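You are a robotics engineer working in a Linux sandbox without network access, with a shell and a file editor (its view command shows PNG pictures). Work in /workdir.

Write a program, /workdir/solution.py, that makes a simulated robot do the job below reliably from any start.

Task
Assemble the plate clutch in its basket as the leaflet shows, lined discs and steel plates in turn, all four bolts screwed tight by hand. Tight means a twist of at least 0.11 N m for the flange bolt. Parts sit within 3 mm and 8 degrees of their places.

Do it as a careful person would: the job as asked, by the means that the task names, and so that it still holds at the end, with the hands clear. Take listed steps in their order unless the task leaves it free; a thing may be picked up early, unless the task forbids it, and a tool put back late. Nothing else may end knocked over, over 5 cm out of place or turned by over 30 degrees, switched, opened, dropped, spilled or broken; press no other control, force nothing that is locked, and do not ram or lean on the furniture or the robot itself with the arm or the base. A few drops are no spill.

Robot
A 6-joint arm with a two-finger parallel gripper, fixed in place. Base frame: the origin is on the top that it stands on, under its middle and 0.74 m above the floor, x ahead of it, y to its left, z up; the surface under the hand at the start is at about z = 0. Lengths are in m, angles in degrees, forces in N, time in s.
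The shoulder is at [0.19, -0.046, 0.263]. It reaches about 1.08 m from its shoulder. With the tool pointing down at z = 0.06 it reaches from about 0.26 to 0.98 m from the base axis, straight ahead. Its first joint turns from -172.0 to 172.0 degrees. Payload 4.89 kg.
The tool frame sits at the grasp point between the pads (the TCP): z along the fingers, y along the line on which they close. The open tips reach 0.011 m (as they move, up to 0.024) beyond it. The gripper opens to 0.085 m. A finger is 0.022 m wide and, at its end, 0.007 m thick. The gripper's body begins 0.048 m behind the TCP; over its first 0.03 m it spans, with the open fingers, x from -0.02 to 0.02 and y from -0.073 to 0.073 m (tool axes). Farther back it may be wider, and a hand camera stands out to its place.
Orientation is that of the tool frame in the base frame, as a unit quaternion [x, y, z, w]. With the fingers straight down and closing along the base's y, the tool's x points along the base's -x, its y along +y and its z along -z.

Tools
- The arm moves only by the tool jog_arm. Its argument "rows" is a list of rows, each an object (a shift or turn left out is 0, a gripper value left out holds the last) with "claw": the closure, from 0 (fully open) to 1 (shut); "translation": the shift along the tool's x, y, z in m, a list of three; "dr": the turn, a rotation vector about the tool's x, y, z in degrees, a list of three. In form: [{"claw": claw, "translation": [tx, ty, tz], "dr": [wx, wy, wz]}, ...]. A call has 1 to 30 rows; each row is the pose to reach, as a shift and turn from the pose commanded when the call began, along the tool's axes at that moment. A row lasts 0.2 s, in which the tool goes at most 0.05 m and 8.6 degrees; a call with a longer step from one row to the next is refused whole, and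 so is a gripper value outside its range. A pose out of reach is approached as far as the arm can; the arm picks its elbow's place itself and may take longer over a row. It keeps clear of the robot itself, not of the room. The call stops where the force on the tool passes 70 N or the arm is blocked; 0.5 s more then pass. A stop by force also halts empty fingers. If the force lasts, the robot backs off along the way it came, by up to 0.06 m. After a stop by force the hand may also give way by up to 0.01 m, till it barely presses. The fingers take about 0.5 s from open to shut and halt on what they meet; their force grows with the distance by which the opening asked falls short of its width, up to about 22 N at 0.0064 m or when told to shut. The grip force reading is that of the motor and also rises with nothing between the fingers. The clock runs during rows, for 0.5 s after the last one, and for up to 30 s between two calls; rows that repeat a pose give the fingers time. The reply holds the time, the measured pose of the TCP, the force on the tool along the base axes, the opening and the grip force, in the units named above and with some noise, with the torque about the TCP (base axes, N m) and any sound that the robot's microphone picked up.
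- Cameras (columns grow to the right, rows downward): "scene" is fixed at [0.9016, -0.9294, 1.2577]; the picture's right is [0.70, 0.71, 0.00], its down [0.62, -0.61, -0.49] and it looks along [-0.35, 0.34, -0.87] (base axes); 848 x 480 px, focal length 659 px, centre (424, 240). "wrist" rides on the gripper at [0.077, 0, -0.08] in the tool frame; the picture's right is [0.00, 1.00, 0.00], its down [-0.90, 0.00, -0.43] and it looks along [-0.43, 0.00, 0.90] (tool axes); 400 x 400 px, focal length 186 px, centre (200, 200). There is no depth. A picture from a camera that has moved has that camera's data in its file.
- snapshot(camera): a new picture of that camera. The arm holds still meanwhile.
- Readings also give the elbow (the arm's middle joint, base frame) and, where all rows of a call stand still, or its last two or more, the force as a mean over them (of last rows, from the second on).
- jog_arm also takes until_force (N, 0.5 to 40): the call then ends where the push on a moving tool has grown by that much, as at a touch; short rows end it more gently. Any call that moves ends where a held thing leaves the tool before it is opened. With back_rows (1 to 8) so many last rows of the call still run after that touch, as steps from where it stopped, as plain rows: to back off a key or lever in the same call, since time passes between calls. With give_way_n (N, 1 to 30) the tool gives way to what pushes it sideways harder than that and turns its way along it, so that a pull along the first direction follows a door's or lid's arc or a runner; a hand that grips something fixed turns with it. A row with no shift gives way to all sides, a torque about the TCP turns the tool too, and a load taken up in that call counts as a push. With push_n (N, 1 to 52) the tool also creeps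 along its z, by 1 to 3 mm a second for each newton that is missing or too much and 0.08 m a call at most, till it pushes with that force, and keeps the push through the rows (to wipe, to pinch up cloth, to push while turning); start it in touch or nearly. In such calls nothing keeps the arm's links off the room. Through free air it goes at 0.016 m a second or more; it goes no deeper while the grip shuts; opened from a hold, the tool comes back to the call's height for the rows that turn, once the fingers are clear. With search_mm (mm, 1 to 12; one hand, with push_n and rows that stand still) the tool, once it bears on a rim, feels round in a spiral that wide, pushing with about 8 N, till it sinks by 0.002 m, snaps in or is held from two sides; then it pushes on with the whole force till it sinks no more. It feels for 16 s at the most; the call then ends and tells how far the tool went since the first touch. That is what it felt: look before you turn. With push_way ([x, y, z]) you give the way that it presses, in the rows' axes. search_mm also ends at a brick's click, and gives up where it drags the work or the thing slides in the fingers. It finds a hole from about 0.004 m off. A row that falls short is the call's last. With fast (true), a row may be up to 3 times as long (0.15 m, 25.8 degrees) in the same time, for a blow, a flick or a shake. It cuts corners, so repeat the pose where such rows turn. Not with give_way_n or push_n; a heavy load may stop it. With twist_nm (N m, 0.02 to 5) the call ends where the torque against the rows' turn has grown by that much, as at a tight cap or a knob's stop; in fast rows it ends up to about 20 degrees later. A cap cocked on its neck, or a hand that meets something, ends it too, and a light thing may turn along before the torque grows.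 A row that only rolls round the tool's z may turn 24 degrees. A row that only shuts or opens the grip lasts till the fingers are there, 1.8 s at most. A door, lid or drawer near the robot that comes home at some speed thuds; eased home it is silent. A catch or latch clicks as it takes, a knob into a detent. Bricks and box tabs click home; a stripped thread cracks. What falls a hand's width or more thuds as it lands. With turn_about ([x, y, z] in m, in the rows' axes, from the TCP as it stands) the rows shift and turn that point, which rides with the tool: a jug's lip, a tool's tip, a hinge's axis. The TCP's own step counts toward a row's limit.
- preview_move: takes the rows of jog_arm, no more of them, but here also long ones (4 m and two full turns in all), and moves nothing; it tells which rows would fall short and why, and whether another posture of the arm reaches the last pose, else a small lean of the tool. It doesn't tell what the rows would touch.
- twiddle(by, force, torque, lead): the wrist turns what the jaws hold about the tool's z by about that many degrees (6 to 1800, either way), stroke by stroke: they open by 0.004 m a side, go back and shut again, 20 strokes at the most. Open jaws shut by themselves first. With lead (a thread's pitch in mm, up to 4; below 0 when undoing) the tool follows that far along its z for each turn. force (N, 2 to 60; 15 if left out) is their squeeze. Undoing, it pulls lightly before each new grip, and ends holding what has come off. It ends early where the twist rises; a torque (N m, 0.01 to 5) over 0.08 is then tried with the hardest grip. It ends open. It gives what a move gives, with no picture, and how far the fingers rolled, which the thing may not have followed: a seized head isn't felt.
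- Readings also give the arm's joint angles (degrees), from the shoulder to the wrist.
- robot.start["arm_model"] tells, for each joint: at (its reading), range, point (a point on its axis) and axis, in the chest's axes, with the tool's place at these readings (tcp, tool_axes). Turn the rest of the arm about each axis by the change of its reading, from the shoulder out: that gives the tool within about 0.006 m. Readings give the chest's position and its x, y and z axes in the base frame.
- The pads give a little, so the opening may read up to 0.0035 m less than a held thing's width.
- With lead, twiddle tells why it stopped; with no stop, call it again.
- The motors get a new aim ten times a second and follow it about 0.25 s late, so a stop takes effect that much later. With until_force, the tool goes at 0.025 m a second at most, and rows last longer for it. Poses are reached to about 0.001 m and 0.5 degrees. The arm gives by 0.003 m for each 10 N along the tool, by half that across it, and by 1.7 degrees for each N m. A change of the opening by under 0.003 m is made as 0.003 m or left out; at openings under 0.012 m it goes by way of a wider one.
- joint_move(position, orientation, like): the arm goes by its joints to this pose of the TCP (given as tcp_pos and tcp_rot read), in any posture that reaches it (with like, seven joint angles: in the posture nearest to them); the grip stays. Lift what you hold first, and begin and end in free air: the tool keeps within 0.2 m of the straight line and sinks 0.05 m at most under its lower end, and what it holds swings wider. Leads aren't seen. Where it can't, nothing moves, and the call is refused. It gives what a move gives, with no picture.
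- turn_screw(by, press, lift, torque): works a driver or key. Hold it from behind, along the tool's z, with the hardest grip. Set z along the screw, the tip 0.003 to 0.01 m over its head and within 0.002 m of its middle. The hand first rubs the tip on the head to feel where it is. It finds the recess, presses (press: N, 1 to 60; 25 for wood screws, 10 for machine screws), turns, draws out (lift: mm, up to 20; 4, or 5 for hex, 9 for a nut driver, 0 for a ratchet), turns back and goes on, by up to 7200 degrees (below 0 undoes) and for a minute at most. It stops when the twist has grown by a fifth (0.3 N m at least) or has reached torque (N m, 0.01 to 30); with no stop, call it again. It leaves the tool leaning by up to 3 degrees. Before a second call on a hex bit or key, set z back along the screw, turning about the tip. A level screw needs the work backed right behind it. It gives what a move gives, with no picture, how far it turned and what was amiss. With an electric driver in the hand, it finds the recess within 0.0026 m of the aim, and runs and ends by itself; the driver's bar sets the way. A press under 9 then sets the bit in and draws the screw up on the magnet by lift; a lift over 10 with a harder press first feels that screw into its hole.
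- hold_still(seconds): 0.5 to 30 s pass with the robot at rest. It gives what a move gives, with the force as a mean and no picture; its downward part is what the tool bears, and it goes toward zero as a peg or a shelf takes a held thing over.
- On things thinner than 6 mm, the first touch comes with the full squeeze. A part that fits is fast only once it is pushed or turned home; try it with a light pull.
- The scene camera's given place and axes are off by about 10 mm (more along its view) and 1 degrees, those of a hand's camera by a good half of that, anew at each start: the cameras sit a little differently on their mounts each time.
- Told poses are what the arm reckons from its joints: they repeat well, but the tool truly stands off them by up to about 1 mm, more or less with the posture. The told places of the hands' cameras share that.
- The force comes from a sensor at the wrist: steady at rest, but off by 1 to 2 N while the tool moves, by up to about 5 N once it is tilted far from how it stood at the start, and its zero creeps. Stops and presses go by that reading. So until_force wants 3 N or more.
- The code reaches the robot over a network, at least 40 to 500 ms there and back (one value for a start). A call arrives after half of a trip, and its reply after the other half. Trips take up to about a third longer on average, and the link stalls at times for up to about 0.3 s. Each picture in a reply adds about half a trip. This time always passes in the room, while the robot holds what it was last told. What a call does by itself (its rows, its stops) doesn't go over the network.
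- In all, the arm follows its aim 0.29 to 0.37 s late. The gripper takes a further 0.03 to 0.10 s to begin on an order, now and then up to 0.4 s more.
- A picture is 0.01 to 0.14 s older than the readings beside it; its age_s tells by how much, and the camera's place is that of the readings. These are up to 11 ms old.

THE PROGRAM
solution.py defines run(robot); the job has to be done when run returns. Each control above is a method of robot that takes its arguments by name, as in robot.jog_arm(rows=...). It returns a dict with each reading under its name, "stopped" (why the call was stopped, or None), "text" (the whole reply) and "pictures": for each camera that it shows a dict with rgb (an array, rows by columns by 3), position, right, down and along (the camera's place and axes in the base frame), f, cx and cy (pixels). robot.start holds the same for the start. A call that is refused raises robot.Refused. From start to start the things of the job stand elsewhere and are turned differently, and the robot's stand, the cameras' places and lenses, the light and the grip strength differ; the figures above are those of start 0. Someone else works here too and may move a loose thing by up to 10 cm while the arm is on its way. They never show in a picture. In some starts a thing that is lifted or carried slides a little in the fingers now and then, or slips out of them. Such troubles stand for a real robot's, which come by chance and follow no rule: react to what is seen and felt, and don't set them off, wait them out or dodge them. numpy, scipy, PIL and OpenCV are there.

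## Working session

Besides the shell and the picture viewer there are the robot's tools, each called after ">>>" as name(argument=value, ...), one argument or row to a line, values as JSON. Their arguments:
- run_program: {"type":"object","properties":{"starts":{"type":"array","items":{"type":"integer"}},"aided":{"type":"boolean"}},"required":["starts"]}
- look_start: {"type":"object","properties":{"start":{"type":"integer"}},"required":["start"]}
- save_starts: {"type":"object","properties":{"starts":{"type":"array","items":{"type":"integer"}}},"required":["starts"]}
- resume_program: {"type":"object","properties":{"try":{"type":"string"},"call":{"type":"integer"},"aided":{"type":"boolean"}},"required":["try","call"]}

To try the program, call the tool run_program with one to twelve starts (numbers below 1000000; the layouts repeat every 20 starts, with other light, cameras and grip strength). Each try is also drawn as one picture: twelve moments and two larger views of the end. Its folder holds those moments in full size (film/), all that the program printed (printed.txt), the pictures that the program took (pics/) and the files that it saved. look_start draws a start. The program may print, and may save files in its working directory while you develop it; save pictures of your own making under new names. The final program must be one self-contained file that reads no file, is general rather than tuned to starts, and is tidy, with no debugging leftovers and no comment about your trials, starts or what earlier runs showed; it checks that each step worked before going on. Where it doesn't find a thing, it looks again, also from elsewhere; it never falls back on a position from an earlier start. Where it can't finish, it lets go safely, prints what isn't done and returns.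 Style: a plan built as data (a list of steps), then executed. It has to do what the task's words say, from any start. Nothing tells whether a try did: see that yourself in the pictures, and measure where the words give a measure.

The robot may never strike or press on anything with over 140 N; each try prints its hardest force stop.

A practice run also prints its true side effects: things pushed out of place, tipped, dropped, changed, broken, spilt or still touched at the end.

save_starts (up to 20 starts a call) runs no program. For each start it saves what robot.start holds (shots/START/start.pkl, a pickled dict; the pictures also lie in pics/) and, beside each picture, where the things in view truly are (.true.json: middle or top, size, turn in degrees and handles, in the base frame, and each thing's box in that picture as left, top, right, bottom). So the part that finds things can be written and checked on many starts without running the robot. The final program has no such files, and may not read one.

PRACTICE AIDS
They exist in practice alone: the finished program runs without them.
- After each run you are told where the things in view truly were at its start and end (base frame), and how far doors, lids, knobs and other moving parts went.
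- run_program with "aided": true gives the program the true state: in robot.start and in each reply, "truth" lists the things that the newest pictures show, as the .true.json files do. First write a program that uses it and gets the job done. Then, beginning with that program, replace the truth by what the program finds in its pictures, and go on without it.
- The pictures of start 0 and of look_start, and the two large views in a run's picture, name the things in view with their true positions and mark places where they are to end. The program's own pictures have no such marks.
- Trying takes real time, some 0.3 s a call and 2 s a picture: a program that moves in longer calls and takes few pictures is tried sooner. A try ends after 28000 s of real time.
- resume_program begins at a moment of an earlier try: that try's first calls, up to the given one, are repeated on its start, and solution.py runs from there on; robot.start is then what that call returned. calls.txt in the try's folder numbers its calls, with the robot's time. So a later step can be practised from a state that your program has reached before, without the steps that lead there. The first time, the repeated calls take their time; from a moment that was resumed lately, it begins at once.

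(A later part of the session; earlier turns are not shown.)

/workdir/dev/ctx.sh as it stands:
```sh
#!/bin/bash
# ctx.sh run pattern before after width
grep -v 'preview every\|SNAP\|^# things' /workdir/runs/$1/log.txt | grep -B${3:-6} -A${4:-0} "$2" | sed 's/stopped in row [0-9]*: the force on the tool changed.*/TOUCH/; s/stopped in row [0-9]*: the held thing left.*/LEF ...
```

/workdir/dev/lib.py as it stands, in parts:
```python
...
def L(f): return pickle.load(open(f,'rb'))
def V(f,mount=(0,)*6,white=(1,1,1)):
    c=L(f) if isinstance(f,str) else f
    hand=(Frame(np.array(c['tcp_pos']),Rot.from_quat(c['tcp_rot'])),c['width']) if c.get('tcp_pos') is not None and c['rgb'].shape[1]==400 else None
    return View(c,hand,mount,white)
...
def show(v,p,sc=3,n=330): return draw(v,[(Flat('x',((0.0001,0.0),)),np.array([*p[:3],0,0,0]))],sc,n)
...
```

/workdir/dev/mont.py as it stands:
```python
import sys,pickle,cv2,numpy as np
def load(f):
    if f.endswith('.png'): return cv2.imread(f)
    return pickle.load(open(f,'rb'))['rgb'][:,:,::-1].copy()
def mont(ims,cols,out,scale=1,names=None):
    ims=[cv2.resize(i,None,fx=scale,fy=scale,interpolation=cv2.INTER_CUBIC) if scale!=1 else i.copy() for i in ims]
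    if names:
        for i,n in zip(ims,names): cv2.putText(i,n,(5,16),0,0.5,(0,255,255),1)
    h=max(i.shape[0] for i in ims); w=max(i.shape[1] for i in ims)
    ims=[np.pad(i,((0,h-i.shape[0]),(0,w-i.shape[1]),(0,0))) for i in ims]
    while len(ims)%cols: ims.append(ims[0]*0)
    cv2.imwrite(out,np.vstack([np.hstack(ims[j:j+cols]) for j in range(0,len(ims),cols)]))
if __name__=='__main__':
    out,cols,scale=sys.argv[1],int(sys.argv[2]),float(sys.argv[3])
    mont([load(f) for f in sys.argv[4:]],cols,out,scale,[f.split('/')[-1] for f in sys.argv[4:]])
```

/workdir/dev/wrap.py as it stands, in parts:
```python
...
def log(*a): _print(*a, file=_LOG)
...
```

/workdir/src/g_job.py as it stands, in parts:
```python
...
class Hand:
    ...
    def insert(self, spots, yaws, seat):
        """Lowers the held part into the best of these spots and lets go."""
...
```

>>> run_program(
  starts=[141,142,143,144,147,148,155,158],
  aided=true,
)

```text
start 141: the program ran to its end; ended at 158 s after 75 calls; force stops 0; side effects: none; picture: runs/032_start141/film.png
truly, at the start (base frame, m): centre washer middle [0.497, -0.38, 0.021], turned 90.0 degrees; splined centre middle [0.467, -0.485, 0.032], turned 90.0 degrees; lined disc middle [0.287, -0.626, 0.026], turned 90.0 degrees; toothed steel plate middle [0.287, -0.204, 0.025], turned 90.0 degrees; lined disc middle [0.287, -0.77, 0.026], turned 90.0 degrees; toothed steel plate middle [0.287, -0.06, 0.025], turned 90.0 degrees; lined disc middle [0.457, -0.626, 0.026], turned 90.0 degrees; toothed steel plate middle [0.457, -0.204, 0.025], turned 90.0 degrees; lined disc middle [0.457, -0.77, 0.026], turned 90.0 degrees; push piece middle [0.445, -0.341, 0.03], turned 142.0 degrees;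 spring cover middle [0.457, -0.06, 0.027], turned 90.0 degrees; blue spring middle [0.374, -0.525, 0.027], turned 90.0 degrees; blue spring middle [0.316, -0.534, 0.027], turned -163.0 degrees; blue spring middle [0.278, -0.525, 0.027], turned 90.0 degrees; blue spring middle [0.238, -0.537, 0.027], turned 143.0 degrees; flange bolt middle [0.399, -0.343, 0.022], turned -62.0 degrees
truly, at the end (base frame, m): centre washer middle [0.33, -0.388, 0.046], turned 82.0 degrees; splined centre middle [0.467, -0.485, 0.032], turned 90.0 degrees; lined disc middle [0.287, -0.626, 0.026], turned 90.0 degrees; toothed steel plate middle [0.287, -0.204, 0.025], turned 90.0 degrees; lined disc middle [0.287, -0.77, 0.026], turned 90.0 degrees; toothed steel plate middle [0.287, -0.06, 0.025], turned 90.0 degrees; lined disc middle [0.457, -0.626, 0.026], turned 90.0 degrees; toothed steel plate middle [0.457, -0.204, 0.025], turned 90.0 degrees; lined disc middle [0.457, -0.77, 0.026], turned 90.0 degrees; push piece middle [0.445, -0.341, 0.03], turned 142.0 degrees; spring cover middle [0.457, -0.06, 0.027], turned 90.0 degrees; blue spring middle [0.374, -0.525, 0.027], turned 90.0 degrees; blue spring middle [0.316, -0.534, 0.027], turned -163.0 degrees; blue spring middle [0.278, -0.525, 0.027], turned 90.0 degrees; blue spring middle [0.238, -0.537, 0.027], turned 143.0 degrees; flange bolt middle [0.399, -0.343, 0.022], turned -62.0 degrees
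centre washer: dropped on purpose
centre washer: no centre washer is within reach
centre washer: no centre washer is within reach
CRASH ution.py", line 1904, in new
    if after: after(self, r, *a, **k)
              ~~~~~^^^^^^^^^^^^^^^^^^
  File "solution.py", line 1986, in _rec
    if _nos[0] > 1: _nos[0] = 0; raise RuntimeError('giving up')
                                 ^^^^^^^^^^^^^^^^^^^^^^^^^^^^^^^
RuntimeError: giving up

start 142: the program ran to its end; ended at 698 s after 475 calls; force stops 0; side effects: none; picture: runs/032_start142/film.png
truly, at the start (base frame, m): centre washer middle [0.497, -0.38, 0.021], turned 90.0 degrees; splined centre middle [0.467, -0.485, 0.032], turned 90.0 degrees; lined disc middle [0.287, -0.626, 0.026], turned 90.0 degrees; toothed steel plate middle [0.287, -0.204, 0.025], turned 90.0 degrees; lined disc middle [0.287, -0.77, 0.026], turned 90.0 degrees; toothed steel plate middle [0.287, -0.06, 0.025], turned 90.0 degrees; lined disc middle [0.457, -0.626, 0.026], turned 90.0 degrees; toothed steel plate middle [0.457, -0.204, 0.025], turned 90.0 degrees; lined disc middle [0.457, -0.77, 0.026], turned 90.0 degrees; push piece middle [0.448, -0.365, 0.03], turned 19.0 degrees; spring cover middle [0.457, -0.06, 0.027], turned 90.0 degrees; blue spring middle [0.374, -0.525, 0.027], turned 90.0 degrees; blue spring middle [0.326, -0.525, 0.027], turned 90.0 degrees; blue spring middle [0.278, -0.525, 0.027], turned 90.0 degrees; blue spring middle [0.23, -0.525, 0.027], turned 90.0 degrees; flange bolt middle [0.439, -0.307, 0.022], turned -168.0 degrees
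truly, at the end (base frame, m): splined centre middle [0.297, -0.415, 0.068], turned 93.0 degrees; lined disc middle [0.287, -0.626, 0.026], turned 90.0 degrees; toothed steel plate middle [0.287, -0.204, 0.025], turned 90.0 degrees; lined disc middle [0.287, -0.77, 0.026], turned 90.0 degrees; toothed steel plate middle [0.287, -0.06, 0.025], turned 90.0 degrees; lined disc middle [0.457, -0.626, 0.026], turned 90.0 degrees; toothed steel plate middle [0.457, -0.204, 0.025], turned 90.0 degrees; lined disc middle [0.457, -0.77, 0.026], turned 90.0 degrees; push piece middle [0.448, -0.365, 0.03], turned 19.0 degrees; spring cover middle [0.297, -0.414, 0.073], turned 93.0 degrees; blue spring middle [0.316, -0.395, 0.076], turned -64.0 degrees; blue spring middle [0.317, -0.433, 0.076], turned -168.0 degrees; blue spring middle [0.276, -0.396, 0.076], turned 51.0 degrees; flange bolt middle [0.439, -0.312, 0.022], turned -112.0 degrees; flange bolt middle [0.398, -0.373, 0.022], turned 117.0 degrees; flange bolt middle [0.27, -0.325, 0.025], turned -80.0 degrees
spring 1: dropped on purpose
spring 2: dropped on purpose
spring 3: the spring did not go in
spring 4: dropped on purpose
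flange bolt 1: dropped on purpose
flange bolt 1: dropped on purpose
LEFT [] time 697.9

start 143: the program ran to its end; ended at 141 s after 75 calls; force stops 0; side effects: none; picture: runs/032_start143/film.png
truly, at the start (base frame, m): centre washer middle [0.497, -0.38, 0.021], turned 90.0 degrees; splined centre middle [0.467, -0.485, 0.032], turned 90.0 degrees; lined disc middle [0.287, -0.626, 0.026], turned 90.0 degrees; toothed steel plate middle [0.287, -0.204, 0.025], turned 90.0 degrees; lined disc middle [0.287, -0.77, 0.026], turned 90.0 degrees; toothed steel plate middle [0.287, -0.06, 0.025], turned 90.0 degrees; lined disc middle [0.457, -0.626, 0.026], turned 90.0 degrees; toothed steel plate middle [0.457, -0.204, 0.025], turned 90.0 degrees; lined disc middle [0.457, -0.77, 0.026], turned 90.0 degrees; push piece middle [0.45, -0.323, 0.03], turned -86.0 degrees; spring cover middle [0.457, -0.06, 0.027], turned 90.0 degrees; blue spring middle [0.374, -0.525, 0.027], turned 90.0 degrees; blue spring middle [0.414, -0.346, 0.027], turned 90.0 degrees; blue spring middle [0.278, -0.525, 0.027], turned 90.0 degrees; blue spring middle [0.341, -0.533, 0.027], turned -45.0 degrees; flange bolt middle [0.403, -0.381, 0.022], turned 26.0 degrees
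truly, at the end (base frame, m): centre washer middle [0.263, -0.44, 0.046], turned 86.0 degrees; splined centre middle [0.467, -0.485, 0.032], turned 90.0 degrees; lined disc middle [0.287, -0.626, 0.026], turned 90.0 degrees; toothed steel plate middle [0.287, -0.204, 0.025], turned 90.0 degrees; lined disc middle [0.287, -0.77, 0.026], turned 90.0 degrees; toothed steel plate middle [0.287, -0.06, 0.025], turned 90.0 degrees; lined disc middle [0.457, -0.626, 0.026], turned 90.0 degrees; toothed steel plate middle [0.457, -0.204, 0.025], turned 90.0 degrees; lined disc middle [0.457, -0.77, 0.026], turned 90.0 degrees; push piece middle [0.45, -0.323, 0.03], turned -86.0 degrees; spring cover middle [0.457, -0.06, 0.027], turned 90.0 degrees; blue spring middle [0.374, -0.525, 0.027], turned 90.0 degrees; blue spring middle [0.414, -0.346, 0.027], turned 90.0 degrees; blue spring middle [0.278, -0.525, 0.027], turned 90.0 degrees; blue spring middle [0.341, -0.533, 0.027], turned -45.0 degrees; flange bolt middle [0.402, -0.375, 0.022], turned 83.0 degrees
centre washer: dropped on purpose
centre washer: no centre washer is within reach
centre washer: no centre washer is within reach
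CRASH ution.py", line 1904, in new
    if after: after(self, r, *a, **k)
              ~~~~~^^^^^^^^^^^^^^^^^^
  File "solution.py", line 1986, in _rec
    if _nos[0] > 1: _nos[0] = 0; raise RuntimeError('giving up')
                                 ^^^^^^^^^^^^^^^^^^^^^^^^^^^^^^^
RuntimeError: giving up

start 144: the program ran to its end; ended at 682 s after 373 calls; force stops 0; side effects: none; picture: runs/032_start144/film.png
truly, at the start (base frame, m): centre washer middle [0.547, -0.38, 0.021], turned 90.0 degrees; splined centre middle [0.517, -0.485, 0.032], turned 90.0 degrees; lined disc middle [0.337, -0.626, 0.026], turned 90.0 degrees; toothed steel plate middle [0.337, -0.204, 0.025], turned 90.0 degrees; lined disc middle [0.337, -0.77, 0.026], turned 90.0 degrees; toothed steel plate middle [0.337, -0.06, 0.025], turned 90.0 degrees; lined disc middle [0.507, -0.626, 0.026], turned 90.0 degrees; toothed steel plate middle [0.507, -0.204, 0.025], turned 90.0 degrees; lined disc middle [0.507, -0.77, 0.026], turned 90.0 degrees; push piece middle [0.511, -0.319, 0.03], turned -9.0 degrees; spring cover middle [0.507, -0.06, 0.027], turned 90.0 degrees; blue spring middle [0.498, -0.355, 0.027], turned 22.0 degrees; blue spring middle [0.376, -0.525, 0.027], turned 90.0 degrees; blue spring middle [0.34, -0.533, 0.027], turned 122.0 degrees; blue spring middle [0.258, -0.52, 0.027], turned -27.0 degrees; flange bolt middle [0.444, -0.305, 0.026], turned 90.0 degrees
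truly, at the end (base frame, m): splined centre middle [0.347, -0.415, 0.068], turned 94.0 degrees; lined disc middle [0.337, -0.626, 0.026], turned 90.0 degrees; toothed steel plate middle [0.337, -0.204, 0.025], turned 90.0 degrees; lined disc middle [0.337, -0.77, 0.026], turned 90.0 degrees; toothed steel plate middle [0.337, -0.06, 0.025], turned 90.0 degrees; lined disc middle [0.507, -0.626, 0.026], turned 90.0 degrees; toothed steel plate middle [0.507, -0.204, 0.025], turned 90.0 degrees; lined disc middle [0.507, -0.77, 0.026], turned 90.0 degrees; push piece middle [0.511, -0.319, 0.03], turned -9.0 degrees; spring cover middle [0.347, -0.416, 0.073], turned 94.0 degrees; blue spring middle [0.368, -0.434, 0.076], turned -6.0 degrees; blue spring middle [0.33, -0.436, 0.076], turned -173.0 degrees; blue spring middle [0.365, -0.395, 0.076], turned 135.0 degrees; blue spring middle [0.327, -0.398, 0.076], turned -57.0 degrees; flange bolt middle [0.444, -0.305, 0.026], turned 90.0 degrees; flange bolt middle [0.396, -0.305, 0.026], turned 90.0 degrees
spring 1: dropped on purpose
spring 2: dropped on purpose
spring 3: no spring is within reach
spring 4: dropped on purpose
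flange bolt 1: dropped on purpose
LEFT [] time 681.7

start 147: the program ran to its end; ended at 132 s after 75 calls; force stops 0; side effects: none; picture: runs/032_start147/film.png
truly, at the start (base frame, m): centre washer middle [0.547, -0.38, 0.021], turned 90.0 degrees; splined centre middle [0.517, -0.485, 0.032], turned 90.0 degrees; lined disc middle [0.337, -0.626, 0.026], turned 90.0 degrees; toothed steel plate middle [0.337, -0.204, 0.025], turned 90.0 degrees; lined disc middle [0.337, -0.77, 0.026], turned 90.0 degrees; toothed steel plate middle [0.337, -0.06, 0.025], turned 90.0 degrees; lined disc middle [0.507, -0.626, 0.026], turned 90.0 degrees; toothed steel plate middle [0.507, -0.204, 0.025], turned 90.0 degrees; lined disc middle [0.507, -0.77, 0.026], turned 90.0 degrees; push piece middle [0.464, -0.354, 0.03], turned -92.0 degrees; spring cover middle [0.507, -0.06, 0.027], turned 90.0 degrees; blue spring middle [0.424, -0.525, 0.027], turned 90.0 degrees; blue spring middle [0.376, -0.525, 0.027], turned 90.0 degrees; blue spring middle [0.318, -0.512, 0.027], turned 11.0 degrees; blue spring middle [0.253, -0.519, 0.027], turned 92.0 degrees; flange bolt middle [0.444, -0.305, 0.026], turned 90.0 degrees
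truly, at the end (base frame, m): centre washer middle [0.317, -0.413, 0.047], turned 62.0 degrees; splined centre middle [0.517, -0.485, 0.032], turned 90.0 degrees; lined disc middle [0.337, -0.626, 0.026], turned 90.0 degrees; toothed steel plate middle [0.337, -0.204, 0.025], turned 90.0 degrees; lined disc middle [0.337, -0.77, 0.026], turned 90.0 degrees; toothed steel plate middle [0.337, -0.06, 0.025], turned 90.0 degrees; lined disc middle [0.507, -0.626, 0.026], turned 90.0 degrees; toothed steel plate middle [0.507, -0.204, 0.025], turned 90.0 degrees; lined disc middle [0.507, -0.77, 0.026], turned 90.0 degrees; push piece middle [0.464, -0.354, 0.03], turned -92.0 degrees; spring cover middle [0.507, -0.06, 0.027], turned 90.0 degrees; blue spring middle [0.424, -0.525, 0.027], turned 90.0 degrees; blue spring middle [0.376, -0.525, 0.027], turned 90.0 degrees; blue spring middle [0.318, -0.512, 0.027], turned 11.0 degrees; blue spring middle [0.253, -0.519, 0.027], turned 92.0 degrees; flange bolt middle [0.444, -0.305, 0.026], turned 90.0 degrees
centre washer: dropped on purpose
centre washer: no centre washer is within reach
centre washer: no centre washer is within reach
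CRASH ution.py", line 1904, in new
    if after: after(self, r, *a, **k)
              ~~~~~^^^^^^^^^^^^^^^^^^
  File "solution.py", line 1986, in _rec
    if _nos[0] > 1: _nos[0] = 0; raise RuntimeError('giving up')
                                 ^^^^^^^^^^^^^^^^^^^^^^^^^^^^^^^
RuntimeError: giving up

start 148: the program ran to its end; ended at 472 s after 282 calls; force stops 0; side effects: none; picture: runs/032_start148/film.png
truly, at the start (base frame, m): centre washer middle [0.547, -0.38, 0.021], turned 90.0 degrees; splined centre middle [0.547, -0.478, 0.032], turned 180.0 degrees; lined disc middle [0.337, -0.626, 0.026], turned 90.0 degrees; toothed steel plate middle [0.337, -0.204, 0.025], turned 90.0 degrees; lined disc middle [0.337, -0.77, 0.026], turned 90.0 degrees; toothed steel plate middle [0.337, -0.06, 0.025], turned 90.0 degrees; lined disc middle [0.507, -0.626, 0.026], turned 90.0 degrees; toothed steel plate middle [0.507, -0.204, 0.025], turned 90.0 degrees; lined disc middle [0.507, -0.77, 0.026], turned 90.0 degrees; push piece middle [0.585, -0.331, 0.03], turned 62.0 degrees; spring cover middle [0.507, -0.06, 0.027], turned 90.0 degrees; blue spring middle [0.424, -0.525, 0.027], turned 90.0 degrees; blue spring middle [0.476, -0.35, 0.027], turned -51.0 degrees; blue spring middle [0.328, -0.525, 0.027], turned 90.0 degrees; blue spring middle [0.28, -0.525, 0.027], turned 90.0 degrees; flange bolt middle [0.458, -0.392, 0.022], turned 74.0 degrees
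truly, at the end (base frame, m): splined centre middle [0.347, -0.415, 0.068], turned -179.0 degrees; lined disc middle [0.337, -0.626, 0.026], turned 90.0 degrees; toothed steel plate middle [0.337, -0.204, 0.025], turned 90.0 degrees; lined disc middle [0.337, -0.77, 0.026], turned 90.0 degrees; toothed steel plate middle [0.337, -0.06, 0.025], turned 90.0 degrees; lined disc middle [0.507, -0.626, 0.026], turned 90.0 degrees; toothed steel plate middle [0.507, -0.204, 0.025], turned 90.0 degrees; lined disc middle [0.507, -0.77, 0.026], turned 90.0 degrees; push piece middle [0.585, -0.331, 0.03], turned 62.0 degrees; spring cover middle [0.346, -0.415, 0.073], turned 91.0 degrees; blue spring middle [0.365, -0.396, 0.076], turned 151.0 degrees; blue spring middle [0.365, -0.433, 0.076], turned -102.0 degrees; blue spring middle [0.327, -0.396, 0.076], turned -1.0 degrees; blue spring middle [0.327, -0.434, 0.076], turned 152.0 degrees; flange bolt middle [0.366, -0.433, 0.094], turned -10.0 degrees; flange bolt middle [0.396, -0.305, 0.026], turned 90.0 degrees
spring 1: dropped on purpose
spring 2: dropped on purpose
spring 3: dropped on purpose
LEFT [] time 471.6

start 155: the program ran to its end; ended at 135 s after 75 calls; force stops 0; side effects: none; picture: runs/032_start155/film.png
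truly, at the start (base frame, m): centre washer middle [0.547, -0.33, 0.021], turned 90.0 degrees; splined centre middle [0.517, -0.435, 0.032], turned 90.0 degrees; lined disc middle [0.337, -0.576, 0.026], turned 90.0 degrees; toothed steel plate middle [0.337, -0.154, 0.025], turned 90.0 degrees; lined disc middle [0.337, -0.72, 0.026], turned 90.0 degrees; toothed steel plate middle [0.337, -0.01, 0.025], turned 90.0 degrees; lined disc middle [0.507, -0.576, 0.026], turned 90.0 degrees; toothed steel plate middle [0.507, -0.154, 0.025], turned 90.0 degrees; lined disc middle [0.507, -0.72, 0.026], turned 90.0 degrees; push piece middle [0.506, -0.263, 0.03], turned 173.0 degrees; spring cover middle [0.507, -0.01, 0.027], turned 90.0 degrees; blue spring middle [0.409, -0.467, 0.027], turned -117.0 degrees; blue spring middle [0.376, -0.475, 0.027], turned 90.0 degrees; blue spring middle [0.256, -0.471, 0.027], turned 150.0 degrees; blue spring middle [0.294, -0.474, 0.027], turned 10.0 degrees; flange bolt middle [0.447, -0.284, 0.022], turned -141.0 degrees
truly, at the end (base frame, m): centre washer middle [0.347, -0.322, 0.046], turned -89.0 degrees; splined centre middle [0.517, -0.435, 0.032], turned 90.0 degrees; lined disc middle [0.337, -0.576, 0.026], turned 90.0 degrees; toothed steel plate middle [0.337, -0.154, 0.025], turned 90.0 degrees; lined disc middle [0.337, -0.72, 0.026], turned 90.0 degrees; toothed steel plate middle [0.337, -0.01, 0.025], turned 90.0 degrees; lined disc middle [0.507, -0.576, 0.026], turned 90.0 degrees; toothed steel plate middle [0.507, -0.154, 0.025], turned 90.0 degrees; lined disc middle [0.507, -0.72, 0.026], turned 90.0 degrees; push piece middle [0.506, -0.263, 0.03], turned 173.0 degrees; spring cover middle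 [0.507, -0.01, 0.027], turned 90.0 degrees; blue spring middle [0.409, -0.467, 0.027], turned -117.0 degrees; blue spring middle [0.376, -0.475, 0.027], turned 90.0 degrees; blue spring middle [0.256, -0.471, 0.027], turned 150.0 degrees; blue spring middle [0.294, -0.474, 0.027], turned 10.0 degrees; flange bolt middle [0.442, -0.281, 0.022], turned 162.0 degrees
centre washer: dropped on purpose
centre washer: no centre washer is within reach
centre washer: no centre washer is within reach
CRASH ution.py", line 1904, in new
    if after: after(self, r, *a, **k)
              ~~~~~^^^^^^^^^^^^^^^^^^
  File "solution.py", line 1986, in _rec
    if _nos[0] > 1: _nos[0] = 0; raise RuntimeError('giving up')
                                 ^^^^^^^^^^^^^^^^^^^^^^^^^^^^^^^
RuntimeError: giving up

start 158: the program ran to its end; ended at 662 s after 444 calls; force stops 0; side effects: none; picture: runs/032_start158/film.png
truly, at the start (base frame, m): centre washer middle [0.547, -0.33, 0.021], turned 90.0 degrees; splined centre middle [0.517, -0.435, 0.032], turned 90.0 degrees; lined disc middle [0.337, -0.576, 0.026], turned 90.0 degrees; toothed steel plate middle [0.337, -0.154, 0.025], turned 90.0 degrees; lined disc middle [0.337, -0.72, 0.026], turned 90.0 degrees; toothed steel plate middle [0.337, -0.01, 0.025], turned 90.0 degrees; lined disc middle [0.507, -0.576, 0.026], turned 90.0 degrees; toothed steel plate middle [0.507, -0.154, 0.025], turned 90.0 degrees; lined disc middle [0.507, -0.72, 0.026], turned 90.0 degrees; push piece middle [0.516, -0.283, 0.03], turned 80.0 degrees; spring cover middle [0.507, -0.01, 0.027], turned 90.0 degrees; blue spring middle [0.473, -0.334, 0.027], turned 88.0 degrees; blue spring middle [0.376, -0.475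, 0.027], turned 90.0 degrees; blue spring middle [0.328, -0.475, 0.027], turned 90.0 degrees; blue spring middle [0.28, -0.475, 0.027], turned 90.0 degrees; flange bolt middle [0.444, -0.255, 0.026], turned 90.0 degrees
truly, at the end (base frame, m): splined centre middle [0.347, -0.365, 0.068], turned 79.0 degrees; lined disc middle [0.337, -0.576, 0.026], turned 90.0 degrees; toothed steel plate middle [0.337, -0.154, 0.025], turned 90.0 degrees; lined disc middle [0.337, -0.72, 0.026], turned 90.0 degrees; toothed steel plate middle [0.337, -0.01, 0.025], turned 90.0 degrees; lined disc middle [0.507, -0.576, 0.026], turned 90.0 degrees; toothed steel plate middle [0.507, -0.154, 0.025], turned 90.0 degrees; lined disc middle [0.507, -0.72, 0.026], turned 90.0 degrees; push piece middle [0.516, -0.283, 0.03], turned 80.0 degrees; spring cover middle [0.346, -0.365, 0.073], turned 79.0 degrees; blue spring middle [0.365, -0.367, 0.088], turned 17.0 degrees; blue spring middle [0.332, -0.342, 0.076], turned 84.0 degrees; blue spring middle [0.237, -0.35, 0.008], turned -8.0 degrees; blue spring middle [0.324, -0.38, 0.076], turned 124.0 degrees; flange bolt middle [0.444, -0.255, 0.026], turned 90.0 degrees; flange bolt middle [0.396, -0.255, 0.026], turned 90.0 degrees
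spring 1: dropped on purpose
spring 2: dropped on purpose
spring 3: dropped on purpose
spring 3: the fingers do not hold the spring
spring 3: the fingers do not hold the spring
spring 3: the fingers do not hold the spring
spring 3: the fingers do not hold the spring
spring 3: the fingers do not hold the spring
spring 3: the fingers do not hold the spring
spring 3: the fingers do not hold the spring
LEFT ['spring 3'] time 661.8
```

```bash
cd /workdir; for s in 141 143 147 155; do grep -h 'DROP\|# astray' runs/032_start$s/log.txt | cut -c1-220; done; for s in 142 144 148 158; do echo == $s; grep -h 'DROP\|# astray\|PRINT\|# take [bfs][pl][ra]\|# lay\|# near\|# survey\|would' runs/032_start$s/log.txt | grep -v 'spring cover' | cut -c1-250 | head -44; done
```

```text
# DROP centre washer off 40
# astray [(array([ 328.8, -388. ,   45.1,    0. ,   -3.2,    3.6]), 0.7, 'err [-1.2 -0.  -0.9] yaw -82.0 tilt 0')] [([0.33, -0.388, 0.046], 0)]
# astray [(array([ 328.7, -388. ,   44.4,    0. ,   -4.3,    3.4]), 0.68, 'err [-1.3  0.  -1.6] yaw -82.0 tilt 0')] [([0.33, -0.388, 0.046], 0)]
# DROP centre washer off 39
# astray [(array([ 263.4, -439.9,   44.2,    0. ,    0.6,   -0.6]), 0.89, 'err [ 0.4  0.1 -1.8] yaw -86.0 tilt 0')] [([0.263, -0.44, 0.046], 0)]
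# astray [(array([ 263.4, -440. ,   44.5,    0. ,    0.3,   -0.9]), 0.88, 'err [ 0.4 -0.  -1.5] yaw -86.0 tilt 0')] [([0.263, -0.44, 0.046], 0)]
# DROP centre washer off 32
# astray [(array([ 315.9, -411.9,   45.1,   -0. ,   -0.6,    2.1]), 0.8, 'err [-1.1  1.1 -1.9] yaw -62.0 tilt 2')] [([0.317, -0.413, 0.047], 2)]
# astray [(array([ 315.9, -411.8,   44.5,   -0. ,   -0.9,    1.7]), 0.82, 'err [-1.1  1.2 -2.5] yaw -62.0 tilt 2')] [([0.317, -0.413, 0.047], 2)]
# DROP centre washer off 1
# astray [(array([ 346.2, -321.3,   43.7,    0. ,    3.3,    2.2]), 0.67, 'err [-0.8  0.7 -2.3] yaw 89.0 tilt 180')] [([0.347, -0.322, 0.046], 180)]
# astray [(array([ 346.3, -321.3,   43.7,    0. ,    3.2,    2.9]), 0.67, 'err [-0.7  0.7 -2.3] yaw 89.0 tilt 180')] [([0.347, -0.322, 0.046], 180)]
== 142
# survey 2
# take spring [ 277.3 -524.9   27.     0.     0.     0. ] awk 0.0 side 30 tilt 0 room 3.7
# DROP spring off 1
PRINT spring 1: dropped on purpose
# astray [(array([ 279.5, -368.2,   81.5,  132.9,   90.1,    0. ]), 0.87, 'err [-1.5  1.8 -4.5] yaw 89.9 tilt 90')] [([0.281, -0.37, 0.086], 90)]
# take spring [ 279.5 -368.2   81.5  132.9   90.1    0. ] awk 2.0 side -62 tilt 15 room 3.8
# lay down
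# near [('spring', array([ 418.2, -433.2,   17.8,  180.7,   89.3,    0. ]), 0.75, 'err [-1.8  0.8 -2.2] yaw 90.7 tilt 90')]
# near [('spring', array([ 418.4, -433.5,   17.8,    1.5,   90.7,    0. ]), 0.73, 'err [-1.6  0.5 -2.2] yaw -88.5 tilt 90')]
# take spring [ 418.4 -433.5   17.8    1.5   90.7    0. ] awk 0.0 side 2 tilt 8 room 10.0
# take spring [ 325.2 -524.8   27.     0.     0.     0. ] awk 0.0 side -30 tilt 0 room 8.0
# DROP spring off 32
PRINT spring 2: dropped on purpose
# near [('spring', array([ 229. , -524.6,   27. ,    0. ,    0. ,    0. ]), 0.67, 'err [-1.   0.4  0. ] yaw -90.0 tilt 0')]
# take spring [ 229.  -524.6   27.     0.     0.     0. ] awk 0.0 side 0 tilt 0 room 9.4
# astray [(array([ 326.8, -406.7,   85. ,   14.5,   90.6,    0. ]), 0.81, 'err [-1.2  1.3 -1. ] yaw -90.5 tilt 90')] [([0.328, -0.408, 0.086], 90), ([0.277, -0.435, 0.076], 180), ([0.277, -0.396, 0.076], 0)]
# take spring [ 326.8 -406.7   85.    14.5   90.6    0. ] awk 2.0 side -1 tilt 0 room 2.3
# lay down
# near [('spring', array([ 414. , -433.2,   17.6,  181.2,   89.3,    0. ]), 0.73, 'err [-1.   0.8 -2.4] yaw 91.2 tilt 90')]
# near [('spring', array([ 413.8, -433.1,   17.4,  181.3,   89. ,    0. ]), 0.74, 'err [-1.2  0.9 -2.6] yaw 91.3 tilt 90')]
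# take spring [ 413.8 -433.1   17.4  181.3   89.     0. ] awk 0.0 side 1 tilt 8 room 10.0
PRINT spring 3: the spring did not go in
# take spring [ 373.1 -524.6   27.     0.     0.     0. ] awk 0.0 side 0 tilt 0 room 9.3
# DROP spring off 1
PRINT spring 4: dropped on purpose
# astray [(array([ 306.6, -359.6,   80.2,  347.4,   89.6,    0. ]), 0.86, 'err [-1.4  1.4 -2.8] yaw -98.6 tilt 99')] [([0.308, -0.361, 0.083], 99), ([0.317, -0.433, 0.076], 0), ([0.279, -0.434, 0.076], 180), ([0.276, -0.396, 0.076], 0)]
# take spring [ 306.6 -359.6   80.2  347.4   89.6    0. ] awk 4.2 side 77 tilt 15 room 4.3
# lay down
# near [('spring', array([ 416.6, -433.9,   17.4,  180.3,   89.3,    0. ]), 0.73, 'err [-1.4  1.1 -2.6] yaw 91.3 tilt 90')]
# near [('spring', array([ 416.7, -433.9,   17.5,  180.2,   89.3,    0. ]), 0.72, 'err [-1.3  1.1 -2.5] yaw 91.2 tilt 90')]
# take spring [ 416.7 -433.9   17.5  180.2   89.3    0. ] awk 0.0 side 0 tilt 8 room 10.0
# near [('flange bolt', array([ 396.6, -372. ,   21.3,  180.6,  105.4,    0. ]), 0.76, 'err [-42.4 -60.   -0.7] yaw -67.4 tilt 107')]
# take flange bolt [ 297.8 -304.4   26.     0.     0.     0. ] awk 0.0 side 45 tilt 0 room 7.3
# DROP flange bolt off 33
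PRINT flange bolt 1: dropped on purpose
# astray [] []
# near [('flange bolt', array([ 396.5, -372.1,   20.7,  180.4,  105.4,    0. ]), 0.76, 'err [-42.5 -60.1  -1.3] yaw -67.6 tilt 107')]
# take flange bolt [ 249.5 -304.8   26.     0.     0.     0. ] awk 2.0 side 30 tilt 15 room 2.8
# DROP flange bolt off 15
PRINT flange bolt 1: dropped on purpose
# astray [(array([ 261.5, -413.3,   88. ,  195.8,  106.6,    0. ]), 0.7, 'err [-177.5 -101.3   66. ] yaw -52.2 tilt 107')] []
# take flange bolt [ 261.5 -413.3   88.   195.8  106.6    0. ] awk 2.0 side 1 tilt 0 room 2.5
# lay down
# near [('flange bolt', array([ 416.1, -433.3,   20.9,   10.5,  104.8,    0. ]), 0.71, 'err [ -22.9 -121.3   -1.1] yaw 122.5 tilt 107')]
== 144
# survey 2
# take spring [ 376.6 -525.6   27.     0.     0.     0. ] awk 0.0 side -30 tilt 0 room 8.2
# DROP spring off 7
PRINT spring 1: dropped on purpose
# astray [(array([ 334.3, -370.9,   83.8,  107.4,   90.2,    0. ]), 0.88, 'err [-0.7  0.1 -1.2] yaw -90.6 tilt 91')] [([0.335, -0.371, 0.085], 91)]
# take spring [ 334.3 -370.9   83.8  107.4   90.2    0. ] awk 0.0 side 107 tilt 0 room 2.2
# lay down
# near [('spring', array([ 466.8, -396.7,   18.3,  180.3,   89.6,    0. ]), 0.73, 'err [-1.2 -0.7 -1.7] yaw 90.3 tilt 90')]
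# take spring [ 257.9 -519.9   27.     0.     0.     0. ] awk 0.0 side 0 tilt 0 room 9.9
# take spring [ 498.2 -355.2   27.     0.     0.     0. ] awk 0.0 side 0 tilt 0 room 4.2
# DROP spring off 1
PRINT spring 2: dropped on purpose
PRINT spring 3: no spring is within reach
# survey 2
# near [('spring', array([ 466.8, -396.7,   18.2,    0.6,   90.8,    0. ]), 0.75, 'err [-1.2 -0.7 -1.8] yaw -89.4 tilt 90')]
# take spring [ 466.8 -396.7   18.2    0.6   90.8    0. ] awk 0.0 side 1 tilt 8 room 10.0
# take spring [ 340.6 -533.3   27.     0.     0.     0. ] awk 0.0 side 0 tilt 0 room 4.5
# DROP spring off 22
PRINT spring 4: dropped on purpose
# astray [(array([ 376.6, -377.6,   87. ,    0. ,    0. ,    0. ]), 0.84, 'err [ 0.6  0.4 -5. ] yaw -154.0 tilt 0')] [([0.367, -0.434, 0.076], 0), ([0.329, -0.436, 0.076], 0), ([0.376, -0.378, 0.092], 0), ([0.327, -0.398, 0.076], 0)]
# take spring [ 376.6 -377.6   87.     0.     0.     0. ] awk 0.0 side 30 tilt 0 room 3.4
# astray [(array([ 354.6, -404.4,   88.2,   38.9,   90.6,    0. ]), 0.85, 'err [-0.4 -0.4 -5.8] yaw -104.1 tilt 53')] [([0.367, -0.434, 0.076], 0), ([0.329, -0.436, 0.076], 0), ([0.355, -0.404, 0.094], 53), ([0.327, -0.398, 0.076], 0)]
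# take spring [ 354.6 -404.4   88.2   38.9   90.6    0. ] awk 4.2 side -51 tilt 15 room 2.5
# lay down
# near [('spring', array([ 470.2, -397. ,   27. ,    0. ,    0. ,    0. ]), 0.76, 'err [-0.8 -1.  -0. ] yaw -105.0 tilt 0')]
# take spring [ 470.2 -397.    27.     0.     0.     0. ] awk 0.0 side 0 tilt 0 room 10.0
# take flange bolt [ 347.8 -305.3   26.     0.     0.     0. ] awk 0.0 side -45 tilt 0 room 6.6
# DROP flange bolt off 11
PRINT flange bolt 1: dropped on purpose
# astray [(array([ 329.4, -362.8,   80.3,   40.4,   69.1,    0. ]), 0.61, 'err [-114.6  -57.8   54.3] yaw -49.6 tilt 0')] []
# take flange bolt [ 329.4 -362.8   80.3   40.4   69.1    0. ] awk 4.2 side -50 tilt 15 room 3.0
# lay down
# near [('flange bolt', array([ 465.1, -374.1,   21.7,   -6. ,  105.2,    0. ]), 0.82, 'err [ 21.1 -69.1  -4.3] yaw -96.0 tilt 0')]
# near [('flange bolt', array([ 465. , -374.1,   21.5,   -6.3,  105.1,    0. ]), 0.8, 'err [ 21.  -69.1  -4.5] yaw -96.3 tilt 0')]
# take flange bolt [ 465.  -374.1   21.5   -6.3  105.1    0. ] awk 0.0 side -6 tilt 8 room 10.0
# would screw
PRINT LEFT [] time 681.7
== 148
# survey 2
# take spring [ 327.4 -525.3   27.     0.     0.     0. ] awk 0.0 side 30 tilt 0 room 3.4
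# DROP spring off 24
PRINT spring 1: dropped on purpose
# astray [(array([ 325.2, -420.6,   94. ,    0. ,    0. ,    0. ]), 0.85, 'err [-0.8 -0.6  1. ] yaw -26.0 tilt 0')] [([0.326, -0.42, 0.093], 0)]
# take spring [ 325.2 -420.6   94.     0.     0.     0. ] awk 0.0 side 0 tilt 0 room 4.9
# take spring [ 280.1 -525.9   27.     0.     0.     0. ] awk 0.0 side 0 tilt 0 room 9.2
# DROP spring off 38
PRINT spring 2: dropped on purpose
# astray [(array([ 351.4, -464.6,   87. ,    0. ,    0. ,    0. ]), 0.84, 'err [-0.6 -1.6 -6. ] yaw -120.0 tilt 0')] [([0.328, -0.396, 0.076], 0), ([0.352, -0.463, 0.093], 0)]
# take spring [ 351.4 -464.6   87.     0.     0.     0. ] awk 0.0 side 0 tilt 0 room 4.9
# take spring [ 423.2 -524.9   27.     0.     0.     0. ] awk 0.0 side 0 tilt 0 room 9.6
# DROP spring off 28
PRINT spring 3: dropped on purpose
# astray [(array([ 342.1, -413.2,  102.5,    0. ,    0. ,    0. ]), 0.71, 'err [-0.9 -0.2 -0.5] yaw -120.0 tilt 0')] [([0.343, -0.413, 0.103], 0), ([0.328, -0.396, 0.076], 0), ([0.327, -0.434, 0.076], 0)]
# take spring [ 342.1 -413.2  102.5    0.     0.     0. ] awk 0.0 side 0 tilt 0 room 10.0
# take spring [ 476.2 -350.7   27.     0.     0.     0. ] awk 0.0 side 15 tilt 0 room 5.1
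# near [('flange bolt', array([ 462.5, -390.5,   21.6,   81.8,  105.1,    0. ]), 0.72, 'err [-0.5  0.5 -0.4] yaw 64.8 tilt 107')]
# take flange bolt [ 462.5 -390.5   21.6   81.8  105.1    0. ] awk 0.0 side 82 tilt 8 room 10.0
# would screw
PRINT LEFT [] time 471.6
== 158
# survey 2
# take spring [ 327.9 -475.6   27.     0.     0.     0. ] awk 0.0 side 45 tilt 0 room 8.8
# DROP spring off 32
PRINT spring 1: dropped on purpose
# astray [] []
# survey 3
# near [('spring', array([ 236.3, -350.7,    7.2,  262.1,   89.8,    0. ]), 0.86, 'err [-0.7 -0.7 -0.8] yaw -89.9 tilt 90')]
# take spring [ 375.3 -476.    27.     0.     0.     0. ] awk 0.0 side -30 tilt 0 room 8.4
# near [('spring', array([ 236.3, -350.7,    7.4,  261.8,   89.6,    0. ]), 0.86, 'err [-0.7 -0.7 -0.6] yaw -90.2 tilt 90')]
# take spring [ 279.3 -475.8   27.     0.     0.     0. ] awk 0.0 side 0 tilt 0 room 9.2
# DROP spring off 39
PRINT spring 2: dropped on purpose
# astray [(array([ 302.6, -351.7,   94. ,    0. ,    0. ,    0. ]), 0.72, 'err [-0.4 -0.7  1. ] yaw -105.0 tilt 0')] [([0.328, -0.346, 0.076], 0), ([0.303, -0.351, 0.093], 0)]
# take spring [ 302.6 -351.7   94.     0.     0.     0. ] awk 0.0 side 0 tilt 0 room 7.9
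# near [('spring', array([ 236.3, -350.9,    7.6,  262.9,   89.6,    0. ]), 0.87, 'err [-0.7 -0.9 -0.4] yaw -89.1 tilt 90')]
# take spring [ 472.1 -335.4   27.     0.     0.     0. ] awk 0.0 side 0 tilt 0 room 10.0
# DROP spring off 1
PRINT spring 3: dropped on purpose
# astray [(array([ 366.3, -364.1,   86. ,   94.8,   90.1,    0. ]), 0.86, 'err [-1.7 -1.1 -2. ] yaw 2.8 tilt 74')] [([0.368, -0.363, 0.088], 74), ([0.328, -0.346, 0.076], 0), ([0.328, -0.384, 0.076], 0)]
# take spring [ 366.3 -364.1   86.    94.8   90.1    0. ] awk 3.8 side 5 tilt 25 room 2.9
PRINT spring 3: the fingers do not hold the spring
# survey 2
# astray [(array([ 364.1, -360.4,   85.6,  102.3,   90.2,    0. ]), 0.86, 'err [-0.9 -0.4 -2.4] yaw -6.7 tilt 74')] [([0.365, -0.36, 0.088], 74), ([0.324, -0.35, 0.076], 0), ([0.332, -0.387, 0.076], 0)]
# take spring [ 364.1 -360.4   85.6  102.3   90.2    0. ] awk 4.8 side 87 tilt 25 room 3.5
PRINT spring 3: the fingers do not hold the spring
# survey 2
# astray [(array([ 365.6, -363.5,   86.3,   95.1,   90.5,    0. ]), 0.86, 'err [-1.4 -0.5 -1.7] yaw 64.1 tilt 74')] [([0.367, -0.363, 0.088], 74), ([0.328, -0.345, 0.076], 0), ([0.327, -0.384, 0.076], 0)]
# take spring [ 365.6 -363.5   86.3   95.1   90.5    0. ] awk 4.8 side 5 tilt 25 room 4.4
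PRINT spring 3: the fingers do not hold the spring
# survey 2
# astray [(array([ 364.2, -360.4,   86.1,  101.6,   90.5,    0. ]), 0.86, 'err [-1.8 -0.4 -1.9] yaw 64.6 tilt 74')] [([0.366, -0.36, 0.088], 74), ([0.324, -0.35, 0.076], 0), ([0.332, -0.388, 0.076], 0)]
# take spring [ 364.2 -360.4   86.1  101.6   90.5    0. ] awk 4.8 side -93 tilt 25 room 3.4
PRINT spring 3: the fingers do not hold the spring
# survey 2
# astray [(array([ 364.1, -363.6,   86.1,  271.5,   89.9,    0. ]), 0.87, 'err [-1.9 -0.6 -1.9] yaw -116.5 tilt 74')] [([0.366, -0.363, 0.088], 74), ([0.327, -0.346, 0.076], 0), ([0.328, -0.385, 0.076], 0)]
# take spring [ 364.1 -363.6   86.1  271.5   89.9    0. ] awk 4.8 side -178 tilt 25 room 4.1
PRINT spring 3: the fingers do not hold the spring
# survey 2
# astray [(array([ 363.9, -365.5,   86.3,  264.3,   89.7,    0. ]), 0.88, 'err [-1.1 -0.5 -1.7] yaw -115.7 tilt 75')] [([0.365, -0.365, 0.088], 75), ([0.329, -0.344, 0.076], 0), ([0.326, -0.382, 0.076], 0)]
# take spring [ 363.9 -365.5   86.3  264.3   89.7    0. ] awk 4.8 side -6 tilt 25 room 3.4
PRINT spring 3: the fingers do not hold the spring
# survey 2
# astray [(array([ 363.6, -363. ,   86.2,  271.3,   89.8,    0. ]), 0.87, 'err [-1.4 -1.  -1.8] yaw -114.7 tilt 75')] [([0.365, -0.362, 0.088], 75), ([0.326, -0.348, 0.076], 0), ([0.329, -0.385, 0.076], 0)]
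# take spring [ 363.6 -363.    86.2  271.3   89.8    0. ] awk 4.1 side 76 tilt 15 room 1.9
```

```bash
cd /workdir; dev/ctx.sh 032_start144 'no spring is within' 16 3 200; echo; dev/ctx.sh 032_start158 'do not hold' 9 0 170 | head -36; python3 - <<'E'
import sys; sys.path.insert(0,'dev')
from lib import *
import re
d='032_start158'; Ls=open(f'runs/{d}/log.txt').read().split('\n'); S=L(f'runs/{d}/state01.pkl')
i=[k for k,l in enumerate(Ls) if l.startswith('# astray') and 'tilt 74' in l][0]; ns=[int(l.split()[0]) for l in Ls[i-10:i] if l.endswith('SNAP')]
ims=[show(V(f'runs/{d}/p{n:03d}.pkl',S['mount'],S['white']),[0.366,-0.364,0.086],3,450) for n in ns[-2:]]
i=[k for k,l in enumerate(Ls) if l.startswith('# near') and '236.3' in l][0]; ns=[int(l.split()[0]) for l in Ls[i-10:i] if l.endswith('SNAP')]
ims+=[show(V(f'runs/{d}/p{n:03d}.pkl',S['mount'],S['white']),[0.236,-0.351,0.008],2,450) for n in ns[-2:]]
cv2.imwrite('v/e.png',np.hstack(ims))
E
```

```text
148 t273 8 until=4.0 [498.7 -356. 50.6] s0 l0 j127 F [0.0, 0.4, 0.5] w26.0 g0
149 t275 2 [498.7 -356. 50.4] s-0 l0 j128 F [-0.1, 0.6, 0.5] w18.0 g0
150 t277 2 [498.7 -356. 50.5] s-0 l0 j128 F [-0.2, 0.5, 0.2] w16.1 g24
151 t279 5 [498.1 -355.5 165. ] s-0 l0 j128 F [0.1, 0.2, -0.4] w16.1 g23
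# insert spring [-0.2 -0. 23.5 180. 0.1 180. ]
153 t282 8 [366.7 -433.9 145.6] s-30 l0 j141 F [0.4, 0.5, 0.0] w16.1 g24
# small held [366.6 -433.9 122.1 150. 0.2 0.2] err [0.6 0.1 0.1] yaw 157.0 tilt 0
155 t284 2 [367.8 -433.4 163. ] s-30 l0 j141 F [0.3, 0.1, -0.8] w16.1 g24
# DROP spring off 1
156 t286 2 [367.8 -433.3 162.9] s-30 l0 j141 F [0.3, 0.4, -0.4] w22.9 g0
PRINT spring 2: dropped on purpose
157 t287 1 [367.7 -433.2 165. ] s-30 l0 j141 F [-0.2, 0.6, -0.4] w22.9 g0
158 t290 8 [269.7 -414.6 124.4] s-0 l0 j101 F [0.0, 0.6, 0.5] w49.9 g0
# centre [346.8 -415.7 68. 2.8 0. 0. ] err [-0.2 -0.7 0. ] yaw -0.2 tilt 0 set()
# check True [([0.367, -0.434, 0.076], 0), ([0.327, -0.398, 0.076], 0)] []
#### STEP spring 3 159
PRINT spring 3: no spring is within reach
160 t292 2 [269.7 -414.7 165.2] s-0 l0 j101 F [0.5, 0.3, -0.5] w49.9 g0
161 t294 4 [270.5 -415.2 126. ] s0 l0 j100 F [0.0, 0.1, 0.0] w49.9 g0
# centre [346.8 -416. 68. 2.5 0. 0. ] err [-0.2 -1. 0. ] yaw -0.5 tilt 0 set()

232 t332 5 [308.9 -315. 140.3] s-0 l1 j109 F [-0.1, -0.4, -0.3] w50.4 g0
# astray [(array([366.3, -364.1, 86. , 94.8, 90.1, 0. ]), 0.86, 'err [-1.7 -1.1 -2. ] yaw 2.8 tilt 74')] [([0.368, -0.363, 0.088], 74), ([0.328, -0.346, 0.076], 0), ([0.3
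# take spring [366.3 -364.1 86. 94.8 90.1 0. ] awk 3.8 side 5 tilt 25 room 2.9
235 t336 10 [379.2 -363.1 147.7] s5 l25 j124 F [-1.2, 0.9, -0.2] w36.4 g0
236 t338 8 until=4.0 [378.3 -363.8 112.1] s5 l25 j124 F [-0.7, 0.5, -0.3] w36.4 g0
237 t340 2 [378.4 -363.5 112.4] s5 l25 j124 F [-0.8, 1.0, -0.4] w30.4 g1
238 t341 2 [381.3 -368. 118.4] s5 l25 j124 F [4.0, -8.8, 10.4] w0.0 g15
# abandon
239 t343 2 [381.4 -367.7 118.9] s5 l25 j124 F [-1.1, 0.9, -0.5] w36.8 g0
PRINT spring 3: the fingers do not hold the spring
--
264 t378 5 [309.8 -315.4 140. ] s-0 l0 j109 F [-0.3, -0.5, -0.7] w50.0 g0
# astray [(array([364.1, -360.4, 85.6, 102.3, 90.2, 0. ]), 0.86, 'err [-0.9 -0.4 -2.4] yaw -6.7 tilt 74')] [([0.365, -0.36, 0.088], 74), ([0.324, -0.35, 0.076], 0), ([0.3
# take spring [364.1 -360.4 85.6 102.3 90.2 0. ] awk 4.8 side 87 tilt 25 room 3.5
267 t385 19 [364.6 -347.8 148.1] s87 l25 j32 F [-0.2, 0.5, -0.4] w28.8 g0
268 t387 8 until=4.0 [364.8 -347.8 112.9] s87 l25 j32 F [-0.2, 0.4, 0.0] w28.8 g0
269 t389 2 [364.8 -347.7 112.8] s87 l25 j32 F [-0.1, 0.6, -0.2] w22.8 g0
270 t390 2 [365.8 -347.5 116.9] s87 l25 j32 F [0.3, 1.9, 8.8] w0.0 g12
# abandon
271 t392 2 [365.5 -347.6 116.5] s87 l25 j32 F [-0.2, 0.5, 0.0] w30.0 g0
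PRINT spring 3: the fingers do not hold the spring
--
296 t429 5 [309. -315.9 140.1] s-0 l0 j109 F [0.0, -0.3, -0.1] w50.0 g0
# astray [(array([365.6, -363.5, 86.3, 95.1, 90.5, 0. ]), 0.86, 'err [-1.4 -0.5 -1.7] yaw 64.1 tilt 74')] [([0.367, -0.363, 0.088], 74), ([0.328, -0.345, 0.076], 0), ([0.
# take spring [365.6 -363.5 86.3 95.1 90.5 0. ] awk 4.8 side 5 tilt 25 room 4.4
299 t433 10 [383.8 -362.2 147.6] s5 l25 j124 F [-1.1, 0.7, -0.7] w36.0 g0
300 t435 7 until=4.0 [384. -362.3 113.4] s5 l25 j124 F [-1.1, 0.6, -0.3] w36.0 g0
301 t436 2 [383.8 -362.2 112.3] s5 l25 j124 F [-1.3, 0.8, -0.6] w30.0 g0
302 t438 2 [386.1 -366.2 117.6] s6 l25 j124 F [4.1, -11.2, 8.2] w0.0 g13
# abandon
303 t440 2 [386. -366. 117.4] s6 l25 j124 F [-0.8, 1.0, -0.4] w36.8 g0
PRINT spring 3: the fingers do not hold the spring
--
# take spring [364.2 -360.4 86.1 101.6 90.5 0. ] awk 4.8 side -93 tilt 25 room 3.4
331 t481 24 [343.8 -335.8 164.5] s168 l0 j-55 F [-0.1, 0.0, 0.0] w28.8 g0
332 t486 18 [365.8 -347.9 147.2] s-93 l25 j-147 F [0.3, 0.7, 0.4] w28.8 g0
```

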